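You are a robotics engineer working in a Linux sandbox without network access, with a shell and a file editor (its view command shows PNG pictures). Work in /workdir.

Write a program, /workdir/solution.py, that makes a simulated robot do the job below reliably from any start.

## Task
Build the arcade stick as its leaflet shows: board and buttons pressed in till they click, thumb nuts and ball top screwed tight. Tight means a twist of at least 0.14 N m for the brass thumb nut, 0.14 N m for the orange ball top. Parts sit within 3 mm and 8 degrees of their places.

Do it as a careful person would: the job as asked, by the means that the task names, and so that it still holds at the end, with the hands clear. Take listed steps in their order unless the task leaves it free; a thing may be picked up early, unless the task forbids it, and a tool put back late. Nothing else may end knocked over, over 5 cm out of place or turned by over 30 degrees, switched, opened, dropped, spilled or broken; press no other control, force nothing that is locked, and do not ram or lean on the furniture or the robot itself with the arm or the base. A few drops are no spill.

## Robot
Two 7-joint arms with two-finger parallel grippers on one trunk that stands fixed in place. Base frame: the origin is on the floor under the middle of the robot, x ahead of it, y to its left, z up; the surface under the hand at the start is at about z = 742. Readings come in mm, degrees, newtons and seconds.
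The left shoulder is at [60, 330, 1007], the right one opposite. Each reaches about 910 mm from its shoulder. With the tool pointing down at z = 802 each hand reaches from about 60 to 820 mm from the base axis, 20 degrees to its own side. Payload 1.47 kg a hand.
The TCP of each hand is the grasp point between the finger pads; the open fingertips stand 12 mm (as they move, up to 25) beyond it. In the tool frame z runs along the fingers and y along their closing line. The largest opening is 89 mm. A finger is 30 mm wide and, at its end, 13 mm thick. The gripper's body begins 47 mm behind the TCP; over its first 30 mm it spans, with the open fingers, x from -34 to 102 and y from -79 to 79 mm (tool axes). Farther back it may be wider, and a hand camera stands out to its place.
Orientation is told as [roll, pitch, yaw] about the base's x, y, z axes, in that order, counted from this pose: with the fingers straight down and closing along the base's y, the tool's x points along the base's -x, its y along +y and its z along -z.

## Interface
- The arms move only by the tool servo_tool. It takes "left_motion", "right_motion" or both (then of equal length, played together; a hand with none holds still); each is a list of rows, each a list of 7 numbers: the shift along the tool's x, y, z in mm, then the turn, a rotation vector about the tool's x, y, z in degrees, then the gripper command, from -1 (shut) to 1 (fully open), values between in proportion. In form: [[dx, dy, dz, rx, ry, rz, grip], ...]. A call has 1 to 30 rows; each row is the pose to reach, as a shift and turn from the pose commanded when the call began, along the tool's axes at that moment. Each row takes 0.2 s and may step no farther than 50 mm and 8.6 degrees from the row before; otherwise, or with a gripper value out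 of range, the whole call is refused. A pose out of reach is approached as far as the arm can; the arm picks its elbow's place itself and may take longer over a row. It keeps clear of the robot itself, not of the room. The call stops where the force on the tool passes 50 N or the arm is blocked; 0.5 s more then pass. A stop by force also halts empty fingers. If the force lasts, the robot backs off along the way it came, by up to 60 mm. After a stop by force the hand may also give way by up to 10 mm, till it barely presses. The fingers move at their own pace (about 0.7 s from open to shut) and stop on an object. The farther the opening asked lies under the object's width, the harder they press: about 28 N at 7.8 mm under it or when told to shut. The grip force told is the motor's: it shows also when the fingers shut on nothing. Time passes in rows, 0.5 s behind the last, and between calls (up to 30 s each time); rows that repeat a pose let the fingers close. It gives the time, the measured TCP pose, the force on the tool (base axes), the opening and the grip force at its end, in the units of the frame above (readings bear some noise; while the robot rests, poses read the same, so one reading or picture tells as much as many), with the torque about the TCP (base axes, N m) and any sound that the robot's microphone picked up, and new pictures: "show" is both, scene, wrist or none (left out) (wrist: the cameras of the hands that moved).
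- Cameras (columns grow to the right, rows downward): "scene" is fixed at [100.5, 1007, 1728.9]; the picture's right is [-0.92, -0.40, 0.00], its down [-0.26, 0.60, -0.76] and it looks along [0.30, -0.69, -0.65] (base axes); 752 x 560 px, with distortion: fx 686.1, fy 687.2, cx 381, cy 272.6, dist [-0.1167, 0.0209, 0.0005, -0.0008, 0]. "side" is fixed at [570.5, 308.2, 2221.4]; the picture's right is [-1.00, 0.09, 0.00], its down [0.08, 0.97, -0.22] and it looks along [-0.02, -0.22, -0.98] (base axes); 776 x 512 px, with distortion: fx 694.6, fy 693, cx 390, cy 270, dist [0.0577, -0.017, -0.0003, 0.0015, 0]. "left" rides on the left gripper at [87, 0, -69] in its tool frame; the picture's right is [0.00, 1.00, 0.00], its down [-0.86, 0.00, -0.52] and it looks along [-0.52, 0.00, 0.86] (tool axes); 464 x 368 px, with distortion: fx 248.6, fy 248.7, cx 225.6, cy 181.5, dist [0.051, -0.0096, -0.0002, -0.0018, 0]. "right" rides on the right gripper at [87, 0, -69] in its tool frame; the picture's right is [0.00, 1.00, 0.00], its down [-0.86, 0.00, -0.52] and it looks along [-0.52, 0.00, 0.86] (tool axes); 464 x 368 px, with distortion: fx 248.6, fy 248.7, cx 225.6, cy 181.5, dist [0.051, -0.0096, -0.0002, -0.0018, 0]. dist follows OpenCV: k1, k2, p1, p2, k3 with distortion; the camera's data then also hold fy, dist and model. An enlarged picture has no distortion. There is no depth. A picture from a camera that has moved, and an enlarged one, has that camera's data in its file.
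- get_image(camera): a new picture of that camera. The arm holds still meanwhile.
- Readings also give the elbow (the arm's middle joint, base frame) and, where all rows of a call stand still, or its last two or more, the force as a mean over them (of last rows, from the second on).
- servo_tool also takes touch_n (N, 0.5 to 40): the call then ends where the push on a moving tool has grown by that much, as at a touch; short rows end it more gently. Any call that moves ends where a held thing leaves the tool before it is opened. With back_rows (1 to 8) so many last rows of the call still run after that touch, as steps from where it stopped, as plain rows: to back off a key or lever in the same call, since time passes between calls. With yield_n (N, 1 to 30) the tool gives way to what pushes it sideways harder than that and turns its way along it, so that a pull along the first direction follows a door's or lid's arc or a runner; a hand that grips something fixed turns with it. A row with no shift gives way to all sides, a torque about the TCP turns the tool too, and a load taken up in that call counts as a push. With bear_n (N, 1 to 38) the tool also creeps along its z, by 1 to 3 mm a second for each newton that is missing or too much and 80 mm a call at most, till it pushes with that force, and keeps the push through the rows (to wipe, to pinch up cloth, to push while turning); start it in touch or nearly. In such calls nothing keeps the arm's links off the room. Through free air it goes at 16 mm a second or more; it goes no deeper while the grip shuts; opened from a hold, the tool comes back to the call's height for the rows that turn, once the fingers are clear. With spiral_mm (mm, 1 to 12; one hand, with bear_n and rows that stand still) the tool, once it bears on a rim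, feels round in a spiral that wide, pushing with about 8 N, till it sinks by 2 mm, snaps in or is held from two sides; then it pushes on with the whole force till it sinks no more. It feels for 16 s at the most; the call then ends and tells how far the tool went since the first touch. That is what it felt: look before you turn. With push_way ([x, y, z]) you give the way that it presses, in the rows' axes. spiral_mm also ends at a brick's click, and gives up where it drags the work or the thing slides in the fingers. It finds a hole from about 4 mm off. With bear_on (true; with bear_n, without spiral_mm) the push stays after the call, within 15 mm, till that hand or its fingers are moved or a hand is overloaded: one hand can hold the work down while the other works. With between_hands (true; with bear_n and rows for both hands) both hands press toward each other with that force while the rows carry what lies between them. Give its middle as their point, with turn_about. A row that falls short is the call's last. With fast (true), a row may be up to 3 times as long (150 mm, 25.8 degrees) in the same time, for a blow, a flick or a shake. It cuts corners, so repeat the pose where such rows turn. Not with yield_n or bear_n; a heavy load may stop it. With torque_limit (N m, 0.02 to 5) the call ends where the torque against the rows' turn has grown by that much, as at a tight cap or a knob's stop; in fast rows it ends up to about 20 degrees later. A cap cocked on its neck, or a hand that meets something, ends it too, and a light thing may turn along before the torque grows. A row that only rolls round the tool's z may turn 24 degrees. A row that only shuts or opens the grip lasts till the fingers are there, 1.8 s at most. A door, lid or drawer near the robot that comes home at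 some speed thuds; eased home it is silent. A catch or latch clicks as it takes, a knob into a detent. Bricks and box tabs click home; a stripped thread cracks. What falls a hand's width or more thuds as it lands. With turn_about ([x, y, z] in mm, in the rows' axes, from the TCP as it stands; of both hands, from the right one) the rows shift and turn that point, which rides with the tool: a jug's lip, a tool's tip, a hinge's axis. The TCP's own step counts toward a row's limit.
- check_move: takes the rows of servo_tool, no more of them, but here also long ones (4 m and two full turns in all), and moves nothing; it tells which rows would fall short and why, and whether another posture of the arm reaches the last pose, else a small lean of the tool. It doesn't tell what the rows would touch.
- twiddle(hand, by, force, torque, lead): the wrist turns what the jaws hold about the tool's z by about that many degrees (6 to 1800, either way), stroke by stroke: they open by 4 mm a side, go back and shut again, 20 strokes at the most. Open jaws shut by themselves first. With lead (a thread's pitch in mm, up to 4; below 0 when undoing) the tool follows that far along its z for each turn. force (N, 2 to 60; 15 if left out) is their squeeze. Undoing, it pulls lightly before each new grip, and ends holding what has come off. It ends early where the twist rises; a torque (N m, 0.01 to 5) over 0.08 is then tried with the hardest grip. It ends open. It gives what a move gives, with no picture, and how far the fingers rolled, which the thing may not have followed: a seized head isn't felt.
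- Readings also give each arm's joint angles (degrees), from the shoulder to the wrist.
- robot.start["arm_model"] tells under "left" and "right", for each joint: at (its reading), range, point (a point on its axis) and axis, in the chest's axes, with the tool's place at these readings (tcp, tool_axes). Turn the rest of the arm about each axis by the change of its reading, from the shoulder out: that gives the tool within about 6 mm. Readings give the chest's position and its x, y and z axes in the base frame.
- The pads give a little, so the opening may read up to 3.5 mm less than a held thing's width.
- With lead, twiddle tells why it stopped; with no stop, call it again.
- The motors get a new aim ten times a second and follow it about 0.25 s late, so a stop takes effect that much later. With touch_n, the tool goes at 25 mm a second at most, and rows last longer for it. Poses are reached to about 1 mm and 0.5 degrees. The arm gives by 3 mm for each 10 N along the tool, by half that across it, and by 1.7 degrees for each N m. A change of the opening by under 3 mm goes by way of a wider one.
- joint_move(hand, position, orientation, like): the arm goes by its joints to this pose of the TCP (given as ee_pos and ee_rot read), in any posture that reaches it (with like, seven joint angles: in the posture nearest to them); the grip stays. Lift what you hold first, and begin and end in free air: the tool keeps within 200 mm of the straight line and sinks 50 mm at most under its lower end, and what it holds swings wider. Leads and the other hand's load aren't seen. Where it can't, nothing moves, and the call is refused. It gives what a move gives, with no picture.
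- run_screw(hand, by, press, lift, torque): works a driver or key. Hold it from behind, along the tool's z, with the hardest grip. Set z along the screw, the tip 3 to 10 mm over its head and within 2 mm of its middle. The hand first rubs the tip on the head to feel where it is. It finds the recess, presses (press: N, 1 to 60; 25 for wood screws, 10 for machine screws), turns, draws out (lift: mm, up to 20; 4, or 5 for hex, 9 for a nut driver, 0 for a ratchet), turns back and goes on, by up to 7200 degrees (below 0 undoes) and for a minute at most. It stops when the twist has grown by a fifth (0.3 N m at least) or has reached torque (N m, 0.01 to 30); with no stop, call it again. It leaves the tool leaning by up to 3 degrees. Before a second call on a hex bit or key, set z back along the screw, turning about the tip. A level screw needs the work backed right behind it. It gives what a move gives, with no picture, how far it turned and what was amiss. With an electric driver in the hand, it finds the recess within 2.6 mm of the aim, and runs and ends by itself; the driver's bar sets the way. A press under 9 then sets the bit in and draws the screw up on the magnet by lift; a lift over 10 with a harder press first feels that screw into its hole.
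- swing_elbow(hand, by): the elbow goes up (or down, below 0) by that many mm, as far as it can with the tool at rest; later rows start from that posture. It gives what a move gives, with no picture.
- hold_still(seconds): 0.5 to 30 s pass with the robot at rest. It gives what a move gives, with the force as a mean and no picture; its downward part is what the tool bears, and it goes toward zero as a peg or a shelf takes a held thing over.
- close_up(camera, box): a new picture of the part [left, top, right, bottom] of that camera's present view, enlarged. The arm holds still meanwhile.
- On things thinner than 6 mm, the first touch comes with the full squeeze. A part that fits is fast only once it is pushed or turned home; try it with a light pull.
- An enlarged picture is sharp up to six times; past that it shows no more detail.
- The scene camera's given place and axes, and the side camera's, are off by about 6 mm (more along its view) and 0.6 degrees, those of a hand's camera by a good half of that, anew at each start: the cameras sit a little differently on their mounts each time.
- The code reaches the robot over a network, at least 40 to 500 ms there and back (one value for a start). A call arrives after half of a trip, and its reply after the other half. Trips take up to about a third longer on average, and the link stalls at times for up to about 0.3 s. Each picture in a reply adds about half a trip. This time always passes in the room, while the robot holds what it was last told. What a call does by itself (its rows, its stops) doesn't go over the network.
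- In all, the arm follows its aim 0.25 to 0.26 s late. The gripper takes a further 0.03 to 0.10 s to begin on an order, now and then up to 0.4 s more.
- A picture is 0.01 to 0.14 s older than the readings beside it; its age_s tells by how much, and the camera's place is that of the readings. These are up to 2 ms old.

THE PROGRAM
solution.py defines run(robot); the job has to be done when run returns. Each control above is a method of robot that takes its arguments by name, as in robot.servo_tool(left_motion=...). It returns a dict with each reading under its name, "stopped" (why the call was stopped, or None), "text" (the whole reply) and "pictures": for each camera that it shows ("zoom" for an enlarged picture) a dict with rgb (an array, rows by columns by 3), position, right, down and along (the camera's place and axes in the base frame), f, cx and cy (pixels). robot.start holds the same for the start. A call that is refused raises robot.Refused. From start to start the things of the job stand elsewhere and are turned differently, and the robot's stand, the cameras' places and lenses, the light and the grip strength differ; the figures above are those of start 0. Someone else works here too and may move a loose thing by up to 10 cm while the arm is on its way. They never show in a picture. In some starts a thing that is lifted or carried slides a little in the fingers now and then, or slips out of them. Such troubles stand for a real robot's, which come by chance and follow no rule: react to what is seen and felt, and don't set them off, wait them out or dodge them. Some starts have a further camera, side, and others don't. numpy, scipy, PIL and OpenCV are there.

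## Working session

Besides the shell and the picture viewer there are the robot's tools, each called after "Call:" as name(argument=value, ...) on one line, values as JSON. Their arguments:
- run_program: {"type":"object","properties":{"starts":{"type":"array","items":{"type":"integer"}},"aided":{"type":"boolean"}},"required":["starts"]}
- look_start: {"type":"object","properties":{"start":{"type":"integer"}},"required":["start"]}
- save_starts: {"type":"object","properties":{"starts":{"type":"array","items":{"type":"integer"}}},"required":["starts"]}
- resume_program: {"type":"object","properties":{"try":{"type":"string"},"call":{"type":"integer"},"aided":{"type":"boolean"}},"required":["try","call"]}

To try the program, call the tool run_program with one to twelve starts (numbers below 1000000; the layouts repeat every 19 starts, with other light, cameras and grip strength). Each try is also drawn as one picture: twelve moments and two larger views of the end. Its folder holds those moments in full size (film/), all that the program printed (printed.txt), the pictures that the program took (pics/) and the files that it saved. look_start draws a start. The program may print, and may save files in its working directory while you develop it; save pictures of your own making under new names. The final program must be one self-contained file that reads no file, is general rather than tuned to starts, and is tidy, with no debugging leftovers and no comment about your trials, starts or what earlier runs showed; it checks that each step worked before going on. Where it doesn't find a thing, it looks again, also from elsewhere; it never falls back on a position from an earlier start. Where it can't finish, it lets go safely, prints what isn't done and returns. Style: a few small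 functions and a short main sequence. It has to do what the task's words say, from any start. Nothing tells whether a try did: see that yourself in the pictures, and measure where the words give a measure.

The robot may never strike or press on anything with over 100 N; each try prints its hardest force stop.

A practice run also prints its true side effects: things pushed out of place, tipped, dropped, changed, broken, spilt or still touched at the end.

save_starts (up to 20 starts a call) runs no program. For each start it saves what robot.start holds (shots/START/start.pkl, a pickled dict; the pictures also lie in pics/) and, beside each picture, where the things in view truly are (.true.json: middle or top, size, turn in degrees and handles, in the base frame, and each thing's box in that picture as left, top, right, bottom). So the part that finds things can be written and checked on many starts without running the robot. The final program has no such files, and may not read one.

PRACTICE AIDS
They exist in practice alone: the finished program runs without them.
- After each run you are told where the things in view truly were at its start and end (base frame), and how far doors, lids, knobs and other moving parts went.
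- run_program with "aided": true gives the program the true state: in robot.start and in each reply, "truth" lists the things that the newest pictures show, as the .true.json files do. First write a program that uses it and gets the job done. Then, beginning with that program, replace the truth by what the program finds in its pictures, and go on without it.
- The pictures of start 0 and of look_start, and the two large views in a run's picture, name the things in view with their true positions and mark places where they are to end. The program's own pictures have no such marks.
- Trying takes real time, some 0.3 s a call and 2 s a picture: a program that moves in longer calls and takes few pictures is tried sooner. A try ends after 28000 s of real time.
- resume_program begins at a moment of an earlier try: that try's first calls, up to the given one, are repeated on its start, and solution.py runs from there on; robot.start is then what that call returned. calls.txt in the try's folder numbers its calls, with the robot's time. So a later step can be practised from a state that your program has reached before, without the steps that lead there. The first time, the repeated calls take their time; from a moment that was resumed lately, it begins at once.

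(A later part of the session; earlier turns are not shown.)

View /workdir/v/a.png

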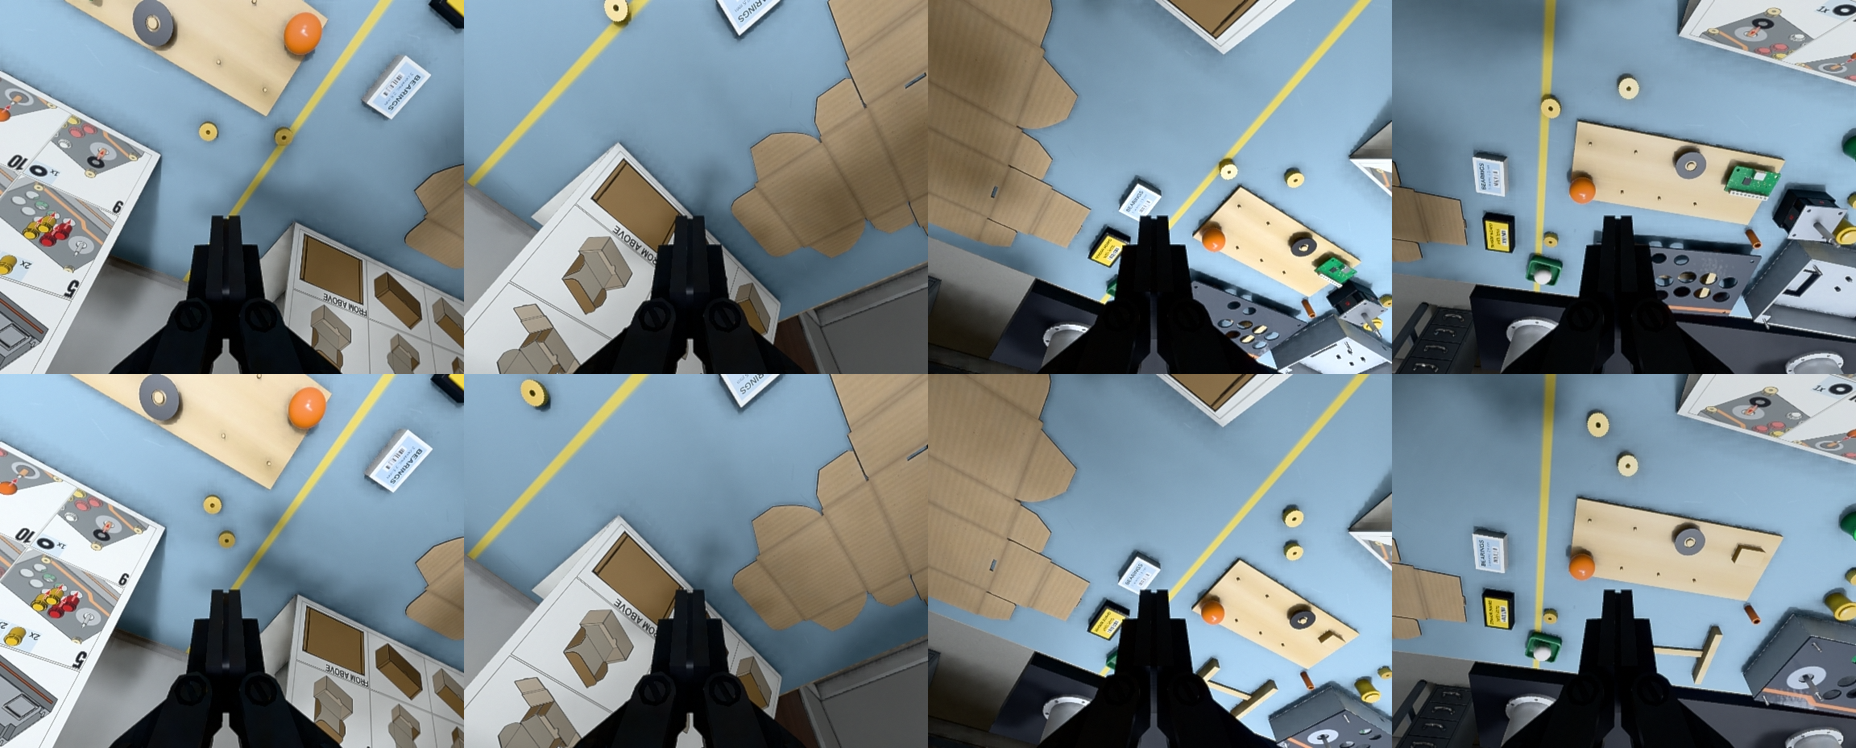

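```bash
cd /workdir && for s in 1 12 13; do echo "== $s"; grep -n "STEP 1" -A 60 runs/017_start$s/log.txt | grep -v "settle\|work_fingers\|free " | cut -c1-270 | head -34; done
```

```text
== 1
123:STEP 1 board (40, 8, 13.5) t285 [906]
124-   options inspect [(10, 'l', -135, 0), (11, 'l', -150, 0), (12, 'l', -165, 0), (14, 'l', 180, 0)]
125-    check left_ left hand would fall short: row 4, 5 (row 4: joint 1 at its end (1 is at the shoulder); short by 16.0 mm and 0.0 degrees; another posture of the arm reaches the last pose)
126-    check left_ left hand would fall short: row 3, 4, 5 (row 3: joint 1 at its end (1 is at the shoulder); short by 5.0 mm and 1.0 degrees; another posture of the arm reaches the last pose)
127-    check left_ left hand would fall short: row 3, 4, 5 (row 3: joint 1 at its end (1 is at the shoulder); short by 23.0 mm and 6.0 degrees; another posture of the arm reaches the last pose)
128-    check left_ left hand would fall short: row 3, 4, 5 (row 3: joint 1 at its end (1 is at the shoulder); short by 37.0 mm and 12.0 degrees; another posture of the arm reaches the last pose)
129-    t299 [919] l travel<go_to_best<best [386.2, -109.6, 991.6] [0.0, 0.3, -119.9] F[-0.2, 0.4, 0.6] o88.2 j[176, -37, -102, 93, -37, 81, 138] 
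130-   options inspect [(12, 'l', 180, 0), (19, 'l', 165, 0), (25, 'r', -60, 0), (27, 'r', 150, 0)]
131-    check left_ left hand would fall short: row 2, 3, 4, 5 (row 2: joint 1 at its end (1 is at the shoulder); short by 21.0 mm and 14.0 degrees; another posture of the arm reaches the last pose)
132-    check left_ left hand would fall short: row 2, 3, 4, 5 (row 2: joint 1 at its end (1 is at the shoulder); short by 29.0 mm and 21.0 degrees; another posture of the arm reaches the last pose)
133-    t305 [927] l park<use<go_to_best [351.3, 521.2, 1007.2] [0.3, 0.0, 103.0] F[-0.5, 0.3, -0.4] o88.2 j[84, -101, -42, 125, -68, 135, -43] 
134-    t309 [932] r travel<go_to_best<best [298.6, -111.9, 985.9] [-0.2, -0.1, -60.2] F[0.4, -0.6, -0.2] o88.9 j[-9, -42, 42, 140, 27, 76, -103] 
135-  k011_id_case q 0.67 [341.42, -183.93, 742.0] yaw -93.5 tilt 0.0 moved [0.36, -0.19, -0.0]
136-   options inspect [(15, 'r', -60, 0), (15, 'r', -45, 0), (16, 'r', -30, 0), (17, 'r', -75, 0)]
137-    t313 [939] r travel<go_to_best<best [492.5, 98.7, 912.7] [0.1, 0.1, -59.7] F[-0.8, -0.9, 0.5] o88.9 j[7, 41, 53, 84, -33, 71, -56] 
138-   options inspect [(7, 'r', -120, 0), (8, 'r', 0, 0), (9, 'r', -135, 0), (14, 'r', -150, 0)]
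139-    t317 [945] r travel<go_to_best<best [538.5, 98.4, 912.2] [-0.2, 0.0, -120.2] F[0.3, -0.1, -0.2] o88.9 j[16, 44, 40, 73, -27, 73, -4] 
140-  k012_id_board q 0.62 [516.42, 62.18, 762.0] yaw -89.8 tilt 0.0 moved [0.42, 0.18, 0.0]
141-   options take [(17, 'r', -180, 0, True), (18, 'l', -180, 0, True), (19, 'r', -90, 0, True), (20, 'l', 90, 0, True)]
142-    t321 [950] r travel<go_to_best<best [516.7, 62.9, 892.2] [-0.1, 0.3, -179.7] F[0.1, -0.3, 0.8] o88.9 j[17, 32, 30, 90, -18, 62, 51] 
143-    t323 [953] r travel<go_to_best<best [515.0, 62.3, 824.3] [0.1, 0.0, -179.7] F[0.4, -0.4, -0.1] o88.9 j[17, 38, 29, 93, -22, 55, 54] 
145-  k013_take_board q 0.61 [517.01, 62.2, 762.0] yaw -89.8 tilt 0.0 moved [0.59, 0.02, -0.0]
152-    t335 [966] r lower<close_on<take [516.4, 62.4, 779.5] [0.2, 0.1, -179.6] F[0.2, 0.3, 0.0] o76.2 j[19, 42, 27, 94, -24, 50, 55] 
154-    t338 [972] r close_on<take<mount [516.4, 61.9, 810.0] [0.2, 0.1, -179.6] F[-1.0, 0.5, -0.3] o62.1 j[18, 39, 28, 94, -22, 53, 54] 
155-  k014_check_grasp_board q 0.52 [516.26, 61.54, 792.3] yaw -88.6 tilt 0.0 moved [-0.65, -0.16, 0.0]
158-   options insert [(4, 'r', 176, 1)]
159-    t343 [980] r travel<go_to_best<best [345.0, -222.6, 893.5] [1.1, 1.0, 176.3] F[0.9, -1.0, 0.1] o62.1 j[0, -30, 22, 156, 12, 52, 16] 
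160-    t345 [983] r travel<go_to_best<best [348.3, -224.4, 789.9] [1.1, 1.0, 176.3] F[0.7, 0.4, 0.0] o62.1 j[-4, -11, 26, 162, 7, 27, 20] 
161-  k015_check_grasp_board q 0.67 [348.92, -224.71, 773.21] yaw -93.4 tilt 0.0 moved [-0.01, 0.12, -0.0]
170-    t354 [1000] r lower<insert<mount [346.3, -224.0, 772.3] [1.1, 0.9, 176.3] F[0.2, -0.3, 5.6] o62.1 j[-5, -6, 27, 163, 4, 23, 22] heard: snap
172-    t358 [1004] r let_go<release<insert [345.8, -224.1, 795.4] [0.9, 1.3, 175.9] F[-0.4, 0.2, 0.4] o72.0 j[-3, -13, 26, 163, 9, 28, 19] 
173-   options inspect [(10, 'r', 180, 0), (10, 'r', -165, 0), (10, 'r', 165, 0), (10, 'r', -150, 0)]
174-    t360 [1008] r travel<go_to_best<best [391.0, -223.5, 907.5] [0.1, -0.3, -180.0] F[-0.2, -0.2, 0.1] o88.6 j[-2, -20, 19, 146, 8, 53, 11] 
175-   options inspect [(6, 'r', -120, 0), (7, 'r', -105, 0), (8, 'r', -90, 0), (8, 'r', -75, 0)]
== 12
114:STEP 1 board (40, 8, 13.5) t255 [854]
115-   options inspect [(8, 'r', -90, 0), (8, 'r', -105, 0), (9, 'r', -120, 0), (10, 'r', -135, 0)]
116-    t266 [871] r travel<go_to_best<best [321.9, -124.5, 993.9] [-0.2, 0.0, -89.6] F[-0.1, -0.9, -0.5] o88.3 j[-5, -35, 36, 138, 20, 73, -72] 
117-   options inspect [(9, 'r', -150, 0), (11, 'r', -165, 0), (13, 'r', 180, 0), (15, 'r', 165, 0)]
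118-    t270 [878] r travel<go_to_best<best [395.1, -167.2, 992.4] [-0.1, 0.2, -150.1] F[0.1, -1.2, 0.1] o88.3 j[-27, -29, 45, 132, 22, 71, -23] 
119-  k011_id_case q 0.69 [321.83, -208.72, 742.0] yaw 81.0 tilt 0.0 moved [-0.34, 0.1, -0.0]
120-   options inspect [(21, 'r', -60, 0), (22, 'r', -45, 0), (22, 'r', -30, 0), (23, 'r', -75, 0)]
121-    t274 [888] r travel<go_to_best<best [493.4, 163.8, 915.2] [-0.4, 0.0, -59.8] F[0.0, 0.3, 0.1] o88.3 j[20, 52, 53, 64, -40, 81, -54] 
122-   options inspect [(7, 'r', 0, 0), (16, 'r', 15, 0), (20, 'r', -120, 0), (20, 'r', 120, 0)]
123-    t278 [894] r travel<go_to_best<best [470.6, 126.3, 916.2] [0.1, 0.0, -0.1] F[-0.5, -0.3, -0.7] o88.3 j[5, 50, 66, 81, -45, 78, -107] 
124-  k012_id_board q 0.60 [514.93, 127.41, 762.0] yaw -90.2 tilt 0.0 moved [0.93, 1.41, -0.0]
125-   options take [(12, 'l', 180, 0, True), (14, 'r', 0, 0, True), (15, 'r', 180, 0, True), (30, 'l', -90, 0, True)]
126-    t283 [901] r park<use<go_to_best [347.7, -521.4, 1005.6] [0.1, 0.2, -103.3] F[-1.1, 0.3, 0.6] o88.3 j[-133, 60, 126, 131, -45, 93, -68] 
127-    t284 [903] r park<use<go_to_best [347.9, -521.0, 1006.7] [0.1, 0.2, -103.2] F[0.5, -0.1, 0.0] o88.3 j[-133, 60, 126, 131, -45, 93, -68] 
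128-    t288 [909] r park<use<go_to_best<best<take [350.0, -519.0, 1007.3] [-0.1, -0.1, -103.1] F[0.1, 0.7, -0.1] o88.3 j[-37, -26, 3, 135, 1, 71, -111] 
129-    t292 [913] l travel<go_to_best<best [514.9, 126.4, 892.0] [-0.2, 0.0, 179.6] F[-0.8, 0.0, 0.0] o88.7 j[47, 11, -24, 117, 6, 53, 20] 
130-    t293 [915] l travel<go_to_best<best [515.0, 128.5, 824.5] [0.4, -0.1, -179.9] F[0.7, 0.0, 0.6] o88.7 j[48, 18, -25, 121, 12, 43, 15] 
132-  k013_take_board q 0.51 [515.1, 127.1, 762.0] yaw -90.4 tilt 0.0 moved [0.17, -0.31, -0.0]
135-    t300 [924] l lower<close_on<take [514.9, 127.3, 780.2] [-0.1, 0.4, -180.0] F[0.0, 0.2, 0.2] o76.0 j[46, 24, -23, 122, 15, 36, 14] 
137-    t303 [932] l close_on<take<mount [514.2, 127.0, 810.5] [0.0, 0.4, -180.0] F[0.1, -0.1, 0.3] o62.0 j[48, 20, -24, 122, 12, 40, 16] 
138-  k014_check_grasp_board q 0.46 [514.43, 126.86, 792.0] yaw -90.2 tilt 0.0 moved [0.13, -0.04, 0.0]
141-   options insert [(2, 'l', -8, 1)]
142-    check left_ left hand would fall short: row 4, 5, 6, 7, 8, 9, 10 (row 4: joint 7 at its end (1 is at the shoulder); short by 6.0 mm and 16.0 degrees; another posture of the arm reaches the last pose)
143-SETBACK no hand can get there
144-   options set_down [(38, 'l', 15, 1), (38, 'l', 30, 1), (39, 'l', -165, 1), (40, 'l', 0, 1)]
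145-    t309 [948] l travel<go_to_best<best [469.5, -16.2, 892.1] [0.5, 1.2, 38.5] F[-1.0, 0.2, -0.5] o62.0 j[44, 18, -5, 107, 3, 56, -104] 
146-    t310 [951] l travel<go_to_best<best [460.7, -39.6, 891.4] [-0.3, 1.1, 15.2] F[-0.2, 0.7, 0.2] o62.0 j[43, 19, -1, 106, 2, 56, -123] 
147-    t312 [955] l travel<go_to_best<best [461.2, -40.4, 778.6] [0.0, 1.3, 14.7] F[0.3, -0.7, 0.3] o62.0 j[44, 30, -2, 110, 3, 41, -125] 
148-    t314 [959] l lower<set_down<empty_hand [460.5, -40.4, 763.3] [0.0, 1.3, 14.7] F[-0.4, 0.0, 0.3] o62.0 j[44, 32, -1, 110, 3, 39, -125] 
150-    t317 [963] l let_go<release<set_down [459.9, -40.0, 787.7] [0.0, 1.3, 14.7] F[0.0, 0.3, -0.5] o71.7 j[43, 28, -1, 110, 2, 42, -125] 
151-    t321 [969] l scan<scan<survey [387.9, 450.2, 987.3] [0.0, -0.1, 58.0] F[-0.4, 0.5, 0.0] o0.0 j[14, -28, -30, 137, -15, 69, -129] 
152-    t324 [973] l scan<scan<survey [389.9, 249.0, 987.0] [-0.1, 0.0, 24.6] F[0.2, 0.5, 0.4] o0.0 j[32, -27, -16, 139, -8, 68, -135] 
153-    t327 [978] l scan<scan<survey [390.1, 50.7, 988.1] [0.2, 0.3, -2.5] F[0.3, 0.8, 1.1] o0.0 j[46, -8, -5, 122, -1, 66, -142] 
154-    t329 [982] l scan<scan<survey [571.5, 49.2, 986.3] [-0.1, -0.4, 8.9] F[-0.3, -0.3, 0.4] o0.0 j[37, 22, -10, 86, 4, 72, -145] 
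== 13
172:STEP 1 board (40, 8, 13.5) t440 [1237]
173-   options inspect [(9, 'r', -105, 0), (9, 'r', -120, 0), (10, 'r', -135, 0), (10, 'r', -150, 0)]
174-    t450 [1248] r travel<go_to_best<best [359.2, 24.0, 987.8] [0.1, 0.4, -105.3] F[0.2, -0.4, 0.6] o88.4 j[135, -15, -79, 116, -16, 68, -12] 
175-   options inspect [(10, 'r', -165, 0), (12, 'r', 180, 0), (14, 'r', 165, 0), (16, 'r', 150, 0)]
176-    t454 [1254] r travel<go_to_best<best [418.1, -42.7, 989.1] [0.2, -0.3, -164.8] F[0.1, -0.5, -0.8] o88.4 j[116, -9, -73, 116, -10, 68, 31] 
177-  k015_id_case q 0.61 [332.55, -61.95, 742.0] yaw 89.5 tilt 0.0 moved [1.01, -0.27, 0.0]
178-   options inspect [(20, 'r', -15, 0), (20, 'r', -30, 0), (21, 'r', 0, 0), (22, 'l', 45, 0)]
179-    t461 [1264] r travel<go_to_best<best [465.7, 157.6, 920.5] [0.3, -0.1, -29.4] F[-0.1, 1.1, 0.7] o88.4 j[74, 39, -34, 76, 22, 71, -112] 
180-    t463 [1266] r travel<go_to_best<best [470.2, 177.8, 911.4] [-0.1, -0.1, -15.0] F[0.0, 0.1, 0.0] o88.4 j[71, 44, -32, 69, 22, 73, -125] 
181-   options inspect [(22, 'l', 45, 0), (23, 'r', 120, 0), (23, 'l', 60, 0), (23, 'l', 75, 0)]
182-    t468 [1275] r park<use<go_to_best [350.6, -519.5, 1009.3] [-0.2, 0.0, -103.1] F[0.4, 0.1, 0.5] o88.4 j[37, -48, -52, 132, -36, 85, -76] 
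183-    t473 [1281] l travel<go_to_best<best [484.3, 131.7, 916.7] [0.0, -0.1, 45.0] F[-0.1, -0.5, -0.3] o89.1 j[7, 3, 18, 122, -1, 55, -109] 
184-  k016_id_board q 0.62 [517.24, 161.85, 762.0] yaw -90.1 tilt 0.0 moved [1.24, -0.15, -0.0]
185-   options take [(15, 'l', 180, 0, True), (17, 'r', 180, 0, True), (18, 'r', 0, 0, True), (24, 'l', -90, 0, True)]
186-    t479 [1290] l travel<go_to_best<best [516.2, 161.9, 890.2] [0.2, -0.2, 179.8] F[0.0, -0.3, 0.2] o89.1 j[11, 8, 10, 120, -2, 52, 21] 
187-    t481 [1293] l travel<go_to_best<best [517.3, 162.9, 825.3] [-0.3, -0.1, -179.8] F[-0.1, 1.3, 0.1] o89.1 j[11, 15, 9, 123, -4, 42, 23] 
189-  k017_take_board q 0.59 [517.06, 162.05, 762.0] yaw -90.0 tilt 0.0 moved [-0.18, 0.2, -0.0]
195-    t492 [1309] l lower<close_on<take [517.7, 162.7, 780.5] [-0.2, 0.1, 179.5] F[0.4, -0.4, 0.9] o76.1 j[10, 21, 10, 124, -7, 35, 25] 
197-    t496 [1316] l close_on<take<mount [517.5, 163.0, 810.1] [-0.2, 0.1, 179.5] F[-0.7, 0.6, -0.2] o61.9 j[9, 17, 11, 124, -5, 39, 24] 
198-  k018_check_grasp_board q 0.54 [516.7, 162.95, 791.3] yaw -89.4 tilt 0.0 moved [-0.06, 0.5, 0.0]
201-   options insert [(2, 'l', -1, 1)]
202-    check left_ left hand would fall short: row 4, 5, 6, 7, 8, 9, 10 (row 4: the arm would meet the robot's body; short by 2.0 mm and 7.0 degrees; another posture of the arm reaches the last pose)
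203-SETBACK no hand can get there
204-   options set_down [(25, 'l', 30, 1), (26, 'l', -150, 1), (27, 'l', -165, 1), (27, 'l', 15, 1)]
205-    t503 [1333] l travel<go_to_best<best [485.8, 56.0, 891.6] [0.1, 1.1, 51.6] F[0.1, 0.6, -1.0] o61.9 j[6, 13, 28, 115, -6, 53, -92] 
206-    t504 [1335] l travel<go_to_best<best [480.4, 40.0, 893.1] [0.1, 1.1, 30.0] F[-0.4, 0.0, -0.4] o61.9 j[6, 14, 30, 114, -8, 55, -110] 
207-    t507 [1339] l travel<go_to_best<best [479.9, 40.2, 777.6] [0.0, 0.9, 30.1] F[0.0, 0.1, 0.2] o61.9 j[9, 27, 26, 118, -17, 39, -104] 
208-    t509 [1342] l lower<set_down<empty_hand [479.1, 40.1, 763.6] [-0.1, 0.9, 30.1] F[-0.9, 0.1, -0.7] o61.9 j[10, 29, 25, 119, -18, 37, -103] 
210-    t512 [1345] l let_go<release<set_down [479.2, 40.3, 788.2] [-0.1, 0.9, 30.1] F[-0.4, -0.6, -0.6] o71.8 j[9, 26, 27, 118, -16, 40, -104] 
211-    t516 [1349] l scan<scan<survey [392.4, 450.9, 986.2] [-0.2, 0.2, 57.8] F[-0.8, -0.1, 0.0] o0.0 j[-21, -23, 1, 136, 0, 67, -143] 
212-    t519 [1354] l scan<scan<survey [390.6, 249.6, 987.0] [0.3, 0.1, 24.5] F[0.2, 0.1, -0.5] o0.0 j[-3, -27, 15, 138, 7, 68, -148] 
213-    t522 [1357] l scan<scan<survey [388.1, 50.9, 986.5] [0.2, -0.1, -2.4] F[0.2, -0.3, 0.6] o0.0 j[8, -9, 30, 122, 5, 66, -146] 
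214-    t526 [1362] l scan<scan<survey [571.8, 50.5, 986.9] [-0.1, 0.2, 9.3] F[0.4, 0.0, -0.9] o0.0 j[8, 24, 26, 85, -10, 74, -136] 
215-    t531 [1391] l scan<scan<survey [569.5, 246.8, 986.8] [-0.3, -0.3, 29.3] F[-1.3, -0.4, -0.6] o0.0 j[-7, 8, 18, 104, -3, 68, -140] 
```

```bash
cd /workdir && for s in 0 2 11 15 17; do echo "== $s"; grep -h "STEP\|SETBACK\|_id_\|twiddle\|screw" runs/017_start$s/log.txt | grep -v "settle\|travel\|work_fing\|let_go" | sed 's/ j\[[^]]*\]//; s/ moved.*//' | cut -c1-200 | awk '/STEP 3/{f=1} f' | head -34; done; cat dev.py | head -60
```

```text
== 0
STEP 3 thumb nut (-118, 68, 53.0) t669 [2326]
  k028_id_thumb q 0.00 [670.68, 324.14, 742.0] yaw -0.0 tilt 0.0
SETBACK the thumb nut isn't where it was expected
  k030_id_top q 0.89 [374.25, -163.28, 792.0] yaw -89.5 tilt 0.0
STEP 3 thumb nut (-118, 68, 53.0) t873 [2710]
  k031_id_thumb q 0.44 [665.29, 253.46, 742.0] yaw -0.0 tilt 0.0
  k036_id_thumb q 0.43 [441.61, -45.55, 800.29] yaw -89.4 tilt 0.0
    t992 [2927] l lower<screw<screw [441.6, -45.2, 831.2] [0.1, 0.0, 125.5] F[-0.4, -0.5, -0.9] o33.5 
    t996 [2940] l bear<screw<screw<fasten [441.4, -45.4, 831.3] [-0.4, 0.1, 125.5] F[0.0, 0.7, 2.6] o21.8 
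    t1058 [3084] l twiddle<<genexpr><screw<screw<fast [441.0, -45.2, 828.3] [-0.3, -0.2, -55.2] F[0.6, 0.6, -1.0] o32.3 fingers rolled: 1080.0 | strokes: 7
  k037_id_thumb q 0.60 [441.85, -45.38, 797.62] yaw 0.0 tilt 0.0
    t1117 [3180] l lower<screw<screw [441.5, -45.3, 827.6] [0.1, -0.1, 125.8] F[0.0, 0.4, 0.2] o33.4 
    t1122 [3193] l bear<screw<screw<fasten [441.8, -45.1, 827.8] [0.1, 0.0, 125.8] F[-0.3, 1.7, 2.6] o21.6 
    t1183 [3354] l twiddle<<genexpr><screw<screw<fast [442.2, -45.5, 824.9] [0.2, -0.1, -55.7] F[0.1, 0.0, 0.4] o32.7 fingers rolled: 1080.0 | strokes: 7
  k038_id_thumb q 0.54 [441.94, -45.04, 794.31] yaw -0.0 tilt 0.0
    t1241 [3458] l lower<screw<screw [441.3, -44.2, 824.1] [0.1, -0.1, 125.9] F[0.5, 0.0, 0.3] o33.4 
    t1246 [3472] l bear<screw<screw<fasten [441.5, -44.1, 824.4] [0.2, 0.0, 125.9] F[0.6, 2.0, 3.4] o21.5 
    t1261 [3506] l twiddle<<genexpr><screw<screw<fast [442.0, -45.1, 824.6] [-0.2, -0.3, 144.1] F[-0.2, -0.5, 0.2] o32.3 fingers rolled: 38.0 | strokes: 2 | stopped: the twist at the wrist rose to the
    t1272 [3529] l twiddle<<genexpr><screw<screw<fast [441.7, -44.8, 824.6] [-0.2, -0.4, 138.3] F[-0.7, -1.0, 0.3] o32.3 fingers rolled: 2.0 | strokes: 2 | stopped: the twist at the wrist rose to the 
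  k039_id_thumb q 0.58 [442.35, -45.32, 795.08] yaw 30.0 tilt 0.0
STEP 4 thumb nut (-118, -68, 53.0) t1287 [3557]
  k040_id_thumb q 0.57 [531.08, 303.37, 744.06] yaw 179.9 tilt 19.3
  k043_id_thumb q 0.55 [518.37, -18.97, 742.0] yaw -89.9 tilt 0.0
  k048_id_thumb q 0.61 [305.74, -45.58, 799.79] yaw -89.4 tilt 0.0
STEP 5 thumb nut (118, 68, 53.0) t1469 [3855]
  k049_id_thumb q 0.47 [400.07, 278.24, 742.0] yaw -150.0 tilt 0.0
  k054_id_thumb q 0.61 [442.64, -281.35, 800.01] yaw -89.4 tilt 0.0
STEP 6 thumb nut (118, -68, 53.0) t1581 [4023]
  k055_id_thumb q 0.27 [590.92, -103.48, 751.94] yaw 63.0 tilt 69.7
SETBACK the thumb nut isn't where it was expected
  k057_id_top q 0.83 [373.79, -163.17, 792.0] yaw -89.6 tilt 0.0
STEP 6 thumb nut (118, -68, 53.0) t1798 [4355]
  k058_id_thumb q 0.39 [448.78, -481.02, 746.51] yaw -90.9 tilt 87.8
    log(f'STEP {len(self.done)} {part.name} {place} t{self.rig.reply["t"]:.0f} [{time.time()-T0:.0f}]'); mount0(self,part,place); log('DONE',part.name,'case',P(self.case))
== 2
STEP 3 thumb nut (-118, 68, 53.0) t403 [1136]
  k023_id_thumb q 0.41 [652.07, 311.34, 742.0] yaw -180.0 tilt 0.0
  k028_id_thumb q 0.47 [446.97, -62.22, 799.11] yaw -0.0 tilt 0.0
    t479 [1257] l lower<screw<screw [446.6, -62.5, 828.9] [-0.4, -0.4, 124.3] F[0.5, -0.4, 0.2] o33.7 
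    t482 [1264] l bear<screw<screw<fasten [446.7, -62.5, 828.9] [-0.3, -0.4, 124.4] F[-1.3, 0.5, 2.8] o21.9 
    t542 [1398] l twiddle<<genexpr><screw<screw<fast [446.4, -61.7, 827.1] [0.0, -0.4, -55.9] F[-0.1, -0.7, -0.6] o32.8 fingers rolled: 1080.0 | strokes: 7
  k029_id_thumb q 0.52 [446.92, -62.39, 797.38] yaw -0.0 tilt 0.0
    t594 [2188] l lower<screw<screw [447.6, -63.3, 827.7] [-0.1, 0.0, 124.7] F[-0.7, -0.3, -0.5] o33.2 
    t598 [2199] l bear<screw<screw<fasten [447.4, -63.4, 827.9] [0.0, 0.1, 124.6] F[-1.6, -0.8, 3.5] o22.1 
    t676 [2401] l twiddle<<genexpr><screw<screw<fast [446.7, -62.4, 826.0] [0.4, 0.4, -33.3] F[-0.3, -0.3, -0.5] o32.7 fingers rolled: 1220.0 | strokes: 9 | stopped: it turns too hard, or the strokes 
  k030_id_thumb q 0.51 [446.76, -62.21, 794.74] yaw -0.0 tilt 0.0
    t716 [2472] l lower<screw<screw [447.1, -62.6, 824.8] [0.1, 0.0, 124.7] F[0.3, -0.2, 0.5] o33.7 
    t721 [2484] l bear<screw<screw<fasten [447.4, -63.0, 825.3] [-0.3, -0.3, 124.8] F[-0.5, 1.1, 2.3] o21.8 
    t747 [2543] l twiddle<<genexpr><screw<screw<fast [447.2, -61.6, 825.6] [-0.1, -0.4, 33.7] F[0.5, 0.4, 0.5] o32.4 fingers rolled: 245.0 | strokes: 4 | stopped: it turns too hard, or the strokes sli
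  k031_id_thumb q 0.54 [446.95, -61.94, 794.8] yaw -0.0 tilt 0.0
    t785 [2610] l lower<screw<screw [448.1, -61.3, 824.3] [-0.1, -0.1, 124.4] F[0.3, -0.9, 0.3] o33.7 
    t789 [2624] l bear<screw<screw<fasten [447.1, -62.2, 824.8] [0.1, -0.2, 124.9] F[-2.9, -1.0, 2.5] o21.7 
    t816 [2683] l twiddle<<genexpr><screw<screw<fast [446.9, -61.8, 825.2] [0.0, -0.5, 34.1] F[0.4, -0.5, 0.4] o32.8 fingers rolled: 245.0 | strokes: 4 | stopped: it turns too hard, or the strokes sli
  k032_id_thumb q 0.56 [446.75, -62.06, 795.41] yaw -0.0 tilt 0.0
    t846 [2730] l lower<screw<screw [446.4, -61.7, 825.8] [-0.1, 0.2, 124.8] F[-0.9, -0.7, 0.0] o33.4 
    t850 [2741] l bear<screw<screw<fasten [446.6, -61.7, 826.0] [-0.1, 0.2, 124.9] F[0.1, 1.8, 1.6] o21.6 
    t897 [2838] l twiddle<<genexpr><screw<screw<fast [446.9, -61.5, 827.1] [-0.4, -0.1, 34.4] F[-0.6, 0.7, -0.4] o33.5 fingers rolled: 425.0 | strokes: 7 | stopped: it turns too hard, or the strokes s
  k033_id_thumb q 0.53 [447.24, -61.88, 794.58] yaw -0.0 tilt 0.0
    t928 [2891] l lower<screw<screw [447.5, -61.2, 823.3] [0.1, 0.3, 125.0] F[-0.1, 0.2, 0.1] o33.8 
    t932 [2904] l bear<screw<screw<fasten [447.3, -62.2, 823.7] [0.1, 0.3, 125.0] F[-0.8, 0.5, 3.3] o21.6 
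    t959 [2964] l twiddle<<genexpr><screw<screw<fast [447.1, -62.0, 824.2] [-0.1, 0.1, 34.4] F[1.0, -0.3, 0.1] o32.7 fingers rolled: 245.0 | strokes: 4 | stopped: it turns too hard, or the strokes sli
  k034_id_thumb q 0.56 [447.53, -62.14, 794.84] yaw -0.0 tilt 0.0
    t998 [3025] l lower<screw<screw [447.5, -62.7, 824.0] [0.2, 0.1, 124.3] F[-1.1, 0.1, -0.4] o33.7 
    t1002 [3036] l bear<screw<screw<fasten [447.9, -62.6, 824.2] [0.2, 0.1, 124.4] F[-0.8, 1.0, 3.1] o21.4 
    t1030 [3094] l twiddle<<genexpr><screw<screw<fast [447.6, -61.6, 825.2] [-0.3, 0.1, 7.4] F[0.7, -1.0, 0.2] o33.7 fingers rolled: 271.0 | strokes: 4 | stopped: it turns too hard, or the strokes sli
  k035_id_thumb q 0.48 [447.25, -61.91, 794.55] yaw -0.0 tilt 0.0
    t1070 [3156] l lower<screw<screw [447.3, -61.1, 824.6] [-0.1, -0.1, 125.0] F[0.4, 0.6, 0.2] o33.2 
    t1074 [3167] l bear<screw<screw<fasten [447.0, -61.4, 823.9] [0.0, -0.1, 125.1] F[-2.6, 0.1, 4.2] o21.5 
    t1101 [3217] l twiddle<<genexpr><screw<screw<fast [447.5, -61.5, 824.0] [-0.2, -0.2, 34.0] F[0.7, -0.7, -0.6] o32.9 fingers rolled: 245.0 | strokes: 4 | stopped: it turns too hard, or the strokes 
== 11
STEP 3 thumb nut (-118, 68, 53.0) t492 [1251]
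  k027_id_thumb q 0.43 [590.61, 273.87, 742.0] yaw -0.0 tilt 0.0
  k032_id_thumb q 0.56 [390.05, -167.74, 799.98] yaw -91.8 tilt 0.0
    t557 [1356] l lower<screw<screw [390.5, -168.7, 828.9] [-0.1, -0.3, 113.6] F[0.3, 0.0, -0.7] o33.6 
    t561 [1365] l bear<screw<screw<fasten [390.5, -168.8, 829.2] [-0.1, -0.3, 113.6] F[-0.7, 0.8, 1.7] o21.1 
    t620 [1489] l twiddle<<genexpr><screw<screw<fast [390.3, -168.1, 827.4] [0.9, -0.3, -56.9] F[-0.2, -0.6, 0.4] o32.6 fingers rolled: 1070.0 | strokes: 7
  k033_id_thumb q 0.64 [390.48, -167.66, 797.77] yaw -91.8 tilt 0.0
    t669 [2160] l lower<screw<screw [390.6, -167.8, 827.0] [-0.1, 0.0, 113.4] F[0.4, -0.9, -0.3] o33.9 
    t674 [2171] l bear<screw<screw<fasten [390.7, -168.0, 827.3] [-0.1, 0.1, 113.9] F[-0.7, 2.5, 2.7] o21.8 
    t734 [2329] l twiddle<<genexpr><screw<screw<fast [390.2, -168.2, 826.0] [0.8, -0.8, -56.8] F[-0.1, 0.1, -0.6] o33.7 fingers rolled: 1070.0 | strokes: 7
  k034_id_thumb q 0.65 [390.71, -166.99, 794.35] yaw -0.0 tilt 0.0
    t788 [2423] l lower<screw<screw [390.8, -167.6, 823.8] [0.1, 0.0, 113.5] F[-0.4, 0.8, -0.2] o33.4 
    t793 [2439] l bear<screw<screw<fasten [390.7, -167.6, 823.9] [0.1, 0.1, 114.0] F[-2.0, 1.5, 3.9] o22.1 
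    t867 [2597] l twiddle<<genexpr><screw<screw<fast [390.7, -167.1, 824.0] [-0.1, -0.3, -171.6] F[-0.2, -0.4, 0.8] o33.5 fingers rolled: 441.0 | strokes: 10 | stopped: the twist at the wrist rose to 
    t935 [2724] l twiddle<<genexpr><screw<screw<fast [391.0, -167.2, 824.1] [-0.2, 0.0, 157.5] F[0.6, -0.4, -0.8] o32.3 fingers rolled: 729.0 | strokes: 8
  k035_id_thumb q 0.60 [390.34, -167.03, 794.81] yaw -0.0 tilt 0.0
    t971 [2782] l lower<screw<screw [390.6, -167.1, 824.1] [0.3, 0.1, 113.6] F[0.2, -0.3, 0.1] o33.9 
    t976 [2793] l bear<screw<screw<fasten [390.6, -167.2, 824.4] [0.3, 0.1, 113.6] F[-0.8, 2.0, 4.9] o22.0 
    t989 [2819] l twiddle<<genexpr><screw<screw<fast [390.6, -167.6, 824.2] [0.1, 0.1, 92.9] F[0.8, 0.4, 1.1] o34.0 fingers rolled: 17.0 | strokes: 2 | stopped: the twist at the wrist rose to the torq
    t1003 [2849] l twiddle<<genexpr><screw<screw<fast [390.7, -167.4, 824.1] [0.1, 0.0, 121.8] F[-0.9, 0.1, -0.2] o32.5 fingers rolled: 31.0 | strokes: 2 | stopped: the twist at the wrist rose to the 
  k036_id_thumb q 0.49 [390.48, -167.29, 794.91] yaw -0.0 tilt 0.0
STEP 4 thumb nut (-118, -68, 53.0) t1017 [2878]
  k037_id_thumb q 0.53 [519.96, 237.82, 742.0] yaw -0.0 tilt 0.0
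  k042_id_thumb q 0.58 [253.99, -162.76, 799.34] yaw -0.0 tilt 0.0
STEP 5 thumb nut (118, 68, 53.0) t1128 [3068]
  k043_id_thumb q 0.46 [591.63, 201.98, 742.0] yaw 0.0 tilt 0.0
  k046_id_thumb q 0.65 [499.15, -119.32, 742.0] yaw 0.0 tilt 0.0
  k051_id_thumb q 0.54 [382.91, -402.9, 800.0] yaw -91.5 tilt 0.0
STEP 6 thumb nut (118, -68, 53.0) t1289 [3306]
  k052_id_thumb q 0.69 [451.82, 200.4, 752.17] yaw 177.7 tilt 90.0
  k055_id_thumb q 0.65 [499.72, -118.66, 742.0] yaw -0.0 tilt 0.0
  k060_id_thumb q 0.55 [247.17, -398.55, 800.07] yaw -0.0 tilt 0.0
STEP 7 red button (-10, 5, 28.5) t1469 [3601]
  k061_id_red q 0.59 [474.43, -314.45, 742.0] yaw 0.0 tilt 0.0
== 15
STEP 3 thumb nut (-118, 68, 53.0) t386 [1087]
  k023_id_thumb q 0.59 [461.84, 155.33, 750.0] yaw 120.1 tilt 0.0
SETBACK the thumb nut has
  k026_id_top q 0.77 [309.32, -204.66, 792.0] yaw -91.5 tilt 0.0
STEP 3 thumb nut (-118, 68, 53.0) t557 [2041]
  k027_id_thumb q 0.34 [447.34, -67.33, 742.0] yaw 0.0 tilt 0.0
  k032_id_thumb q 0.55 [381.82, -88.87, 799.51] yaw -0.0 tilt 0.0
    t677 [2224] l lower<screw<screw [381.7, -89.0, 829.0] [0.2, -0.1, 117.2] F[0.0, -0.4, -0.1] o33.0 
    t682 [2235] l bear<screw<screw<fasten [381.7, -89.0, 829.1] [0.2, -0.1, 117.2] F[0.5, 0.5, 2.3] o21.9 
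    t743 [2371] l twiddle<<genexpr><screw<screw<fast [382.4, -89.3, 826.9] [0.4, 0.3, -72.4] F[-0.5, 0.8, 0.2] o34.2 fingers rolled: 1090.0 | strokes: 7
  k033_id_thumb q 0.46 [382.03, -88.81, 796.98] yaw -0.0 tilt 0.0
    t792 [2458] l lower<screw<screw [382.0, -88.7, 827.0] [0.2, -0.2, 117.6] F[-0.3, -0.9, 0.3] o33.7 
    t796 [2469] l bear<screw<screw<fasten [382.0, -88.8, 827.2] [0.2, -0.2, 117.6] F[-0.4, 1.1, 4.6] o22.1 
    t857 [2652] l twiddle<<genexpr><screw<screw<fast [382.9, -89.5, 825.6] [0.6, 0.0, -72.8] F[-0.3, 0.0, -0.2] o34.0 fingers rolled: 1090.0 | strokes: 7
  k034_id_thumb q 0.44 [381.62, -89.56, 796.04] yaw -0.0 tilt 0.0
    t902 [2730] l lower<screw<screw [381.2, -90.3, 824.3] [0.1, 0.3, 117.2] F[0.2, -0.6, -0.3] o32.5 
    t907 [2743] l bear<screw<screw<fasten [382.7, -89.6, 824.3] [-0.3, 0.3, 117.3] F[2.6, 2.2, 3.3] o21.8 
    t942 [2821] l twiddle<<genexpr><screw<screw<fast [382.0, -88.8, 824.0] [-0.2, -0.2, 4.0] F[-0.4, 0.4, 0.1] o32.9 fingers rolled: 265.0 | strokes: 6 | stopped: it turns too hard, or the strokes sli
  k035_id_thumb q 0.48 [382.64, -88.39, 794.07] yaw -0.0 tilt 0.0
    t979 [2879] l lower<screw<screw [382.2, -87.8, 821.6] [0.0, 0.1, 117.5] F[0.6, 0.7, -0.5] o33.5 
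    t984 [2891] l bear<screw<screw<fasten [382.1, -88.0, 821.9] [0.1, 0.1, 117.5] F[-2.2, -1.0, 3.3] o21.8 
    t1010 [2938] l twiddle<<genexpr><screw<screw<fast [381.9, -88.7, 821.8] [-0.3, 0.0, 65.7] F[-0.3, 0.6, -0.6] o33.9 fingers rolled: 203.0 | strokes: 4 | stopped: it turns too hard, or the strokes s
  k036_id_thumb q 0.52 [381.91, -88.86, 794.61] yaw -90.0 tilt 0.0
    t1049 [2995] l lower<screw<screw [382.3, -89.6, 824.9] [0.1, 0.0, 117.4] F[-0.1, -0.6, 0.1] o33.5 
    t1053 [3003] l bear<screw<screw<fasten [382.6, -89.5, 825.0] [0.1, 0.0, 117.4] F[1.3, 2.8, 3.0] o21.9 
    t1080 [3050] l twiddle<<genexpr><screw<screw<fast [382.7, -88.0, 825.4] [-0.4, -0.4, 58.5] F[-0.8, -0.8, 0.0] o32.9 fingers rolled: 203.0 | strokes: 4 | stopped: it turns too hard, or the strokes 
  k037_id_thumb q 0.49 [382.42, -88.63, 794.98] yaw -90.0 tilt 0.0
    t1118 [3105] l lower<screw<screw [382.8, -88.1, 823.9] [0.0, 0.0, 117.6] F[-0.5, 0.0, -1.3] o33.9 
    t1122 [3114] l bear<screw<screw<fasten [382.5, -88.3, 824.1] [0.0, 0.0, 117.6] F[-0.4, 0.4, 3.5] o22.1 
    t1159 [3169] l twiddle<<genexpr><screw<screw<fast [383.3, -88.4, 823.9] [-0.3, 0.2, 4.5] F[-0.1, 1.0, 0.2] o33.8 fingers rolled: 265.0 | strokes: 6 | stopped: it turns too hard, or the strokes sli
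  k038_id_thumb q 0.44 [383.03, -88.64, 794.66] yaw -0.0 tilt 0.0
    t1196 [3215] l lower<screw<screw [383.0, -88.3, 824.0] [0.1, -0.3, 117.6] F[-0.1, 0.5, -0.1] o33.1 
    t1200 [3224] l bear<screw<screw<fasten [382.5, -88.8, 824.4] [-0.4, -0.3, 117.6] F[-3.6, -0.4, 4.1] o22.1 
    t1227 [3265] l twiddle<<genexpr><screw<screw<fast [382.4, -88.8, 825.2] [-0.6, 0.0, 65.5] F[0.7, 0.3, -0.2] o33.7 fingers rolled: 203.0 | strokes: 4 | stopped: it turns too hard, or the strokes sl
== 17
STEP 3 thumb nut (-118, 68, 53.0) t420 [1155]
  k023_id_thumb q 0.51 [635.46, 260.26, 742.0] yaw 0.0 tilt 0.0
  k028_id_thumb q 0.65 [428.98, -100.74, 799.52] yaw -88.7 tilt 0.0
    t493 [1261] l lower<screw<screw [430.1, -100.8, 829.2] [0.2, 0.0, 121.0] F[-0.2, -0.1, 0.3] o33.2 
    t496 [1268] l bear<screw<screw<fasten [429.7, -101.1, 829.3] [0.2, 0.0, 121.0] F[-0.9, -0.3, 3.6] o21.9 
    t556 [1393] l twiddle<<genexpr><screw<screw<fast [429.6, -101.0, 826.9] [0.1, 0.1, -60.0] F[0.0, 0.1, -0.4] o34.2 fingers rolled: 1080.0 | strokes: 7
import pickle,time,json,glob,os
np.set_printoptions(suppress=True,linewidth=160,precision=2)
LOG=open('log.txt','w')
def log(*a): print(*a,file=LOG,flush=True)
def draw(v,E=None,s=1.0,text=None):
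    im=cv2.resize(np.clip(v.rgb,0,255).astype(np.uint8),None,fx=s,fy=s,interpolation=cv2.INTER_CUBIC)
    if E is not None:
      for u,w in v.project(E[:,:3]):
        if abs(u)<3000 and abs(w)<3000: cv2.circle(im,(int(((u+.5)*s-.5)*16),int(((w+.5)*s-.5)*16)),12,(255,0,255),-1,cv2.LINE_AA,4)
    return im[...,::-1]
NK=[0]
def keep(name,v,shape=None,pose=None):
    NK[0]+=1; name=f'{NK[0]:03d}_{name}'
    cv2.imwrite(name+'.jpg',draw(v,None if shape is None else placed(pose,v.outline(shape,pose))))
    d=dict(v.__dict__); d['rgb']=v.rgb.astype(np.uint8); d['pose']=pose; pickle.dump(d,open(name+'.pkl','wb'))
def truth(start):
    seen={}
    for f in glob.glob(f'/workdir/shots/{start%19}/pics/*.true.json'):
        for t in json.load(open(f))['things']: seen[(t['name'],tuple(t['centre']))]=t
    out={}
    for k,t in sorted(seen.items()): out.setdefault(t['name'],[]).append(upright([*t['centre'][:2],t['foot_top_z'][0]],t['yaw']))
    return out
def layout(robot):
    for s in range(19):
        if np.allclose(pickle.load(open(f'/workdir/shots/{s}/start.pkl','rb'))['left_ee_pos'],robot.start['left_ee_pos'],atol=1.5): return s
def P(pose): return f'{pose[:3,3].round(2)} yaw {yaw_of(pose):.1f} tilt {tilt_of(pose):.1f}'
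def extra(r):
    import re
    return ' | '.join(l for l in r['text'].split('\n') if not re.match(r'(left|right)_|chest|t:|(left|right) joints',l))
def state(arm,tag=''):
    log(tag,f'[{time.time()-T0:.0f}] t',arm.rig.reply['t'],arm.tcp,arm.read('ee_rot'),'F',arm.read('force'),'T',arm.read('ft_torque'),'open',arm.opening,arm.read('grip_force'),extra(arm.rig.reply))
def save_state(rig,**k):
    rig.robot,r=None,rig.robot
    pickle.dump(dict(arms={a.name:{x:y for x,y in a.__dict__.items() if x!='rig'} for a in (rig.left,rig.right)},**k),open('state.pkl','wb')); rig.robot=r
def load_state(robot,d):
    S=pickle.load(open(f'/workdir/runs/{d}/state.pkl','rb')); rig=Rig.__new__(Rig); rig.robot,rig.reply=robot,robot.start
    for n in ('left','right'):
        a=Arm.__new__(Arm); a.__dict__.update(S['arms'][n]); a.rig=rig; setattr(rig,n,a)
    if 'left_ee_pos' not in rig.reply: rig.call('hold_still',seconds=0.5)
    return rig,S
def pack(v):
    d=dict(v.__dict__); d['rgb']=cv2.imencode('.png',v.rgb.astype(np.uint8))[1]; return d
def unpack(d):
    v=View.__new__(View); v.__dict__.update(d); v.rgb=cv2.imdecode(d['rgb'],1).astype(np.float32); return v
T0=time.time()
```

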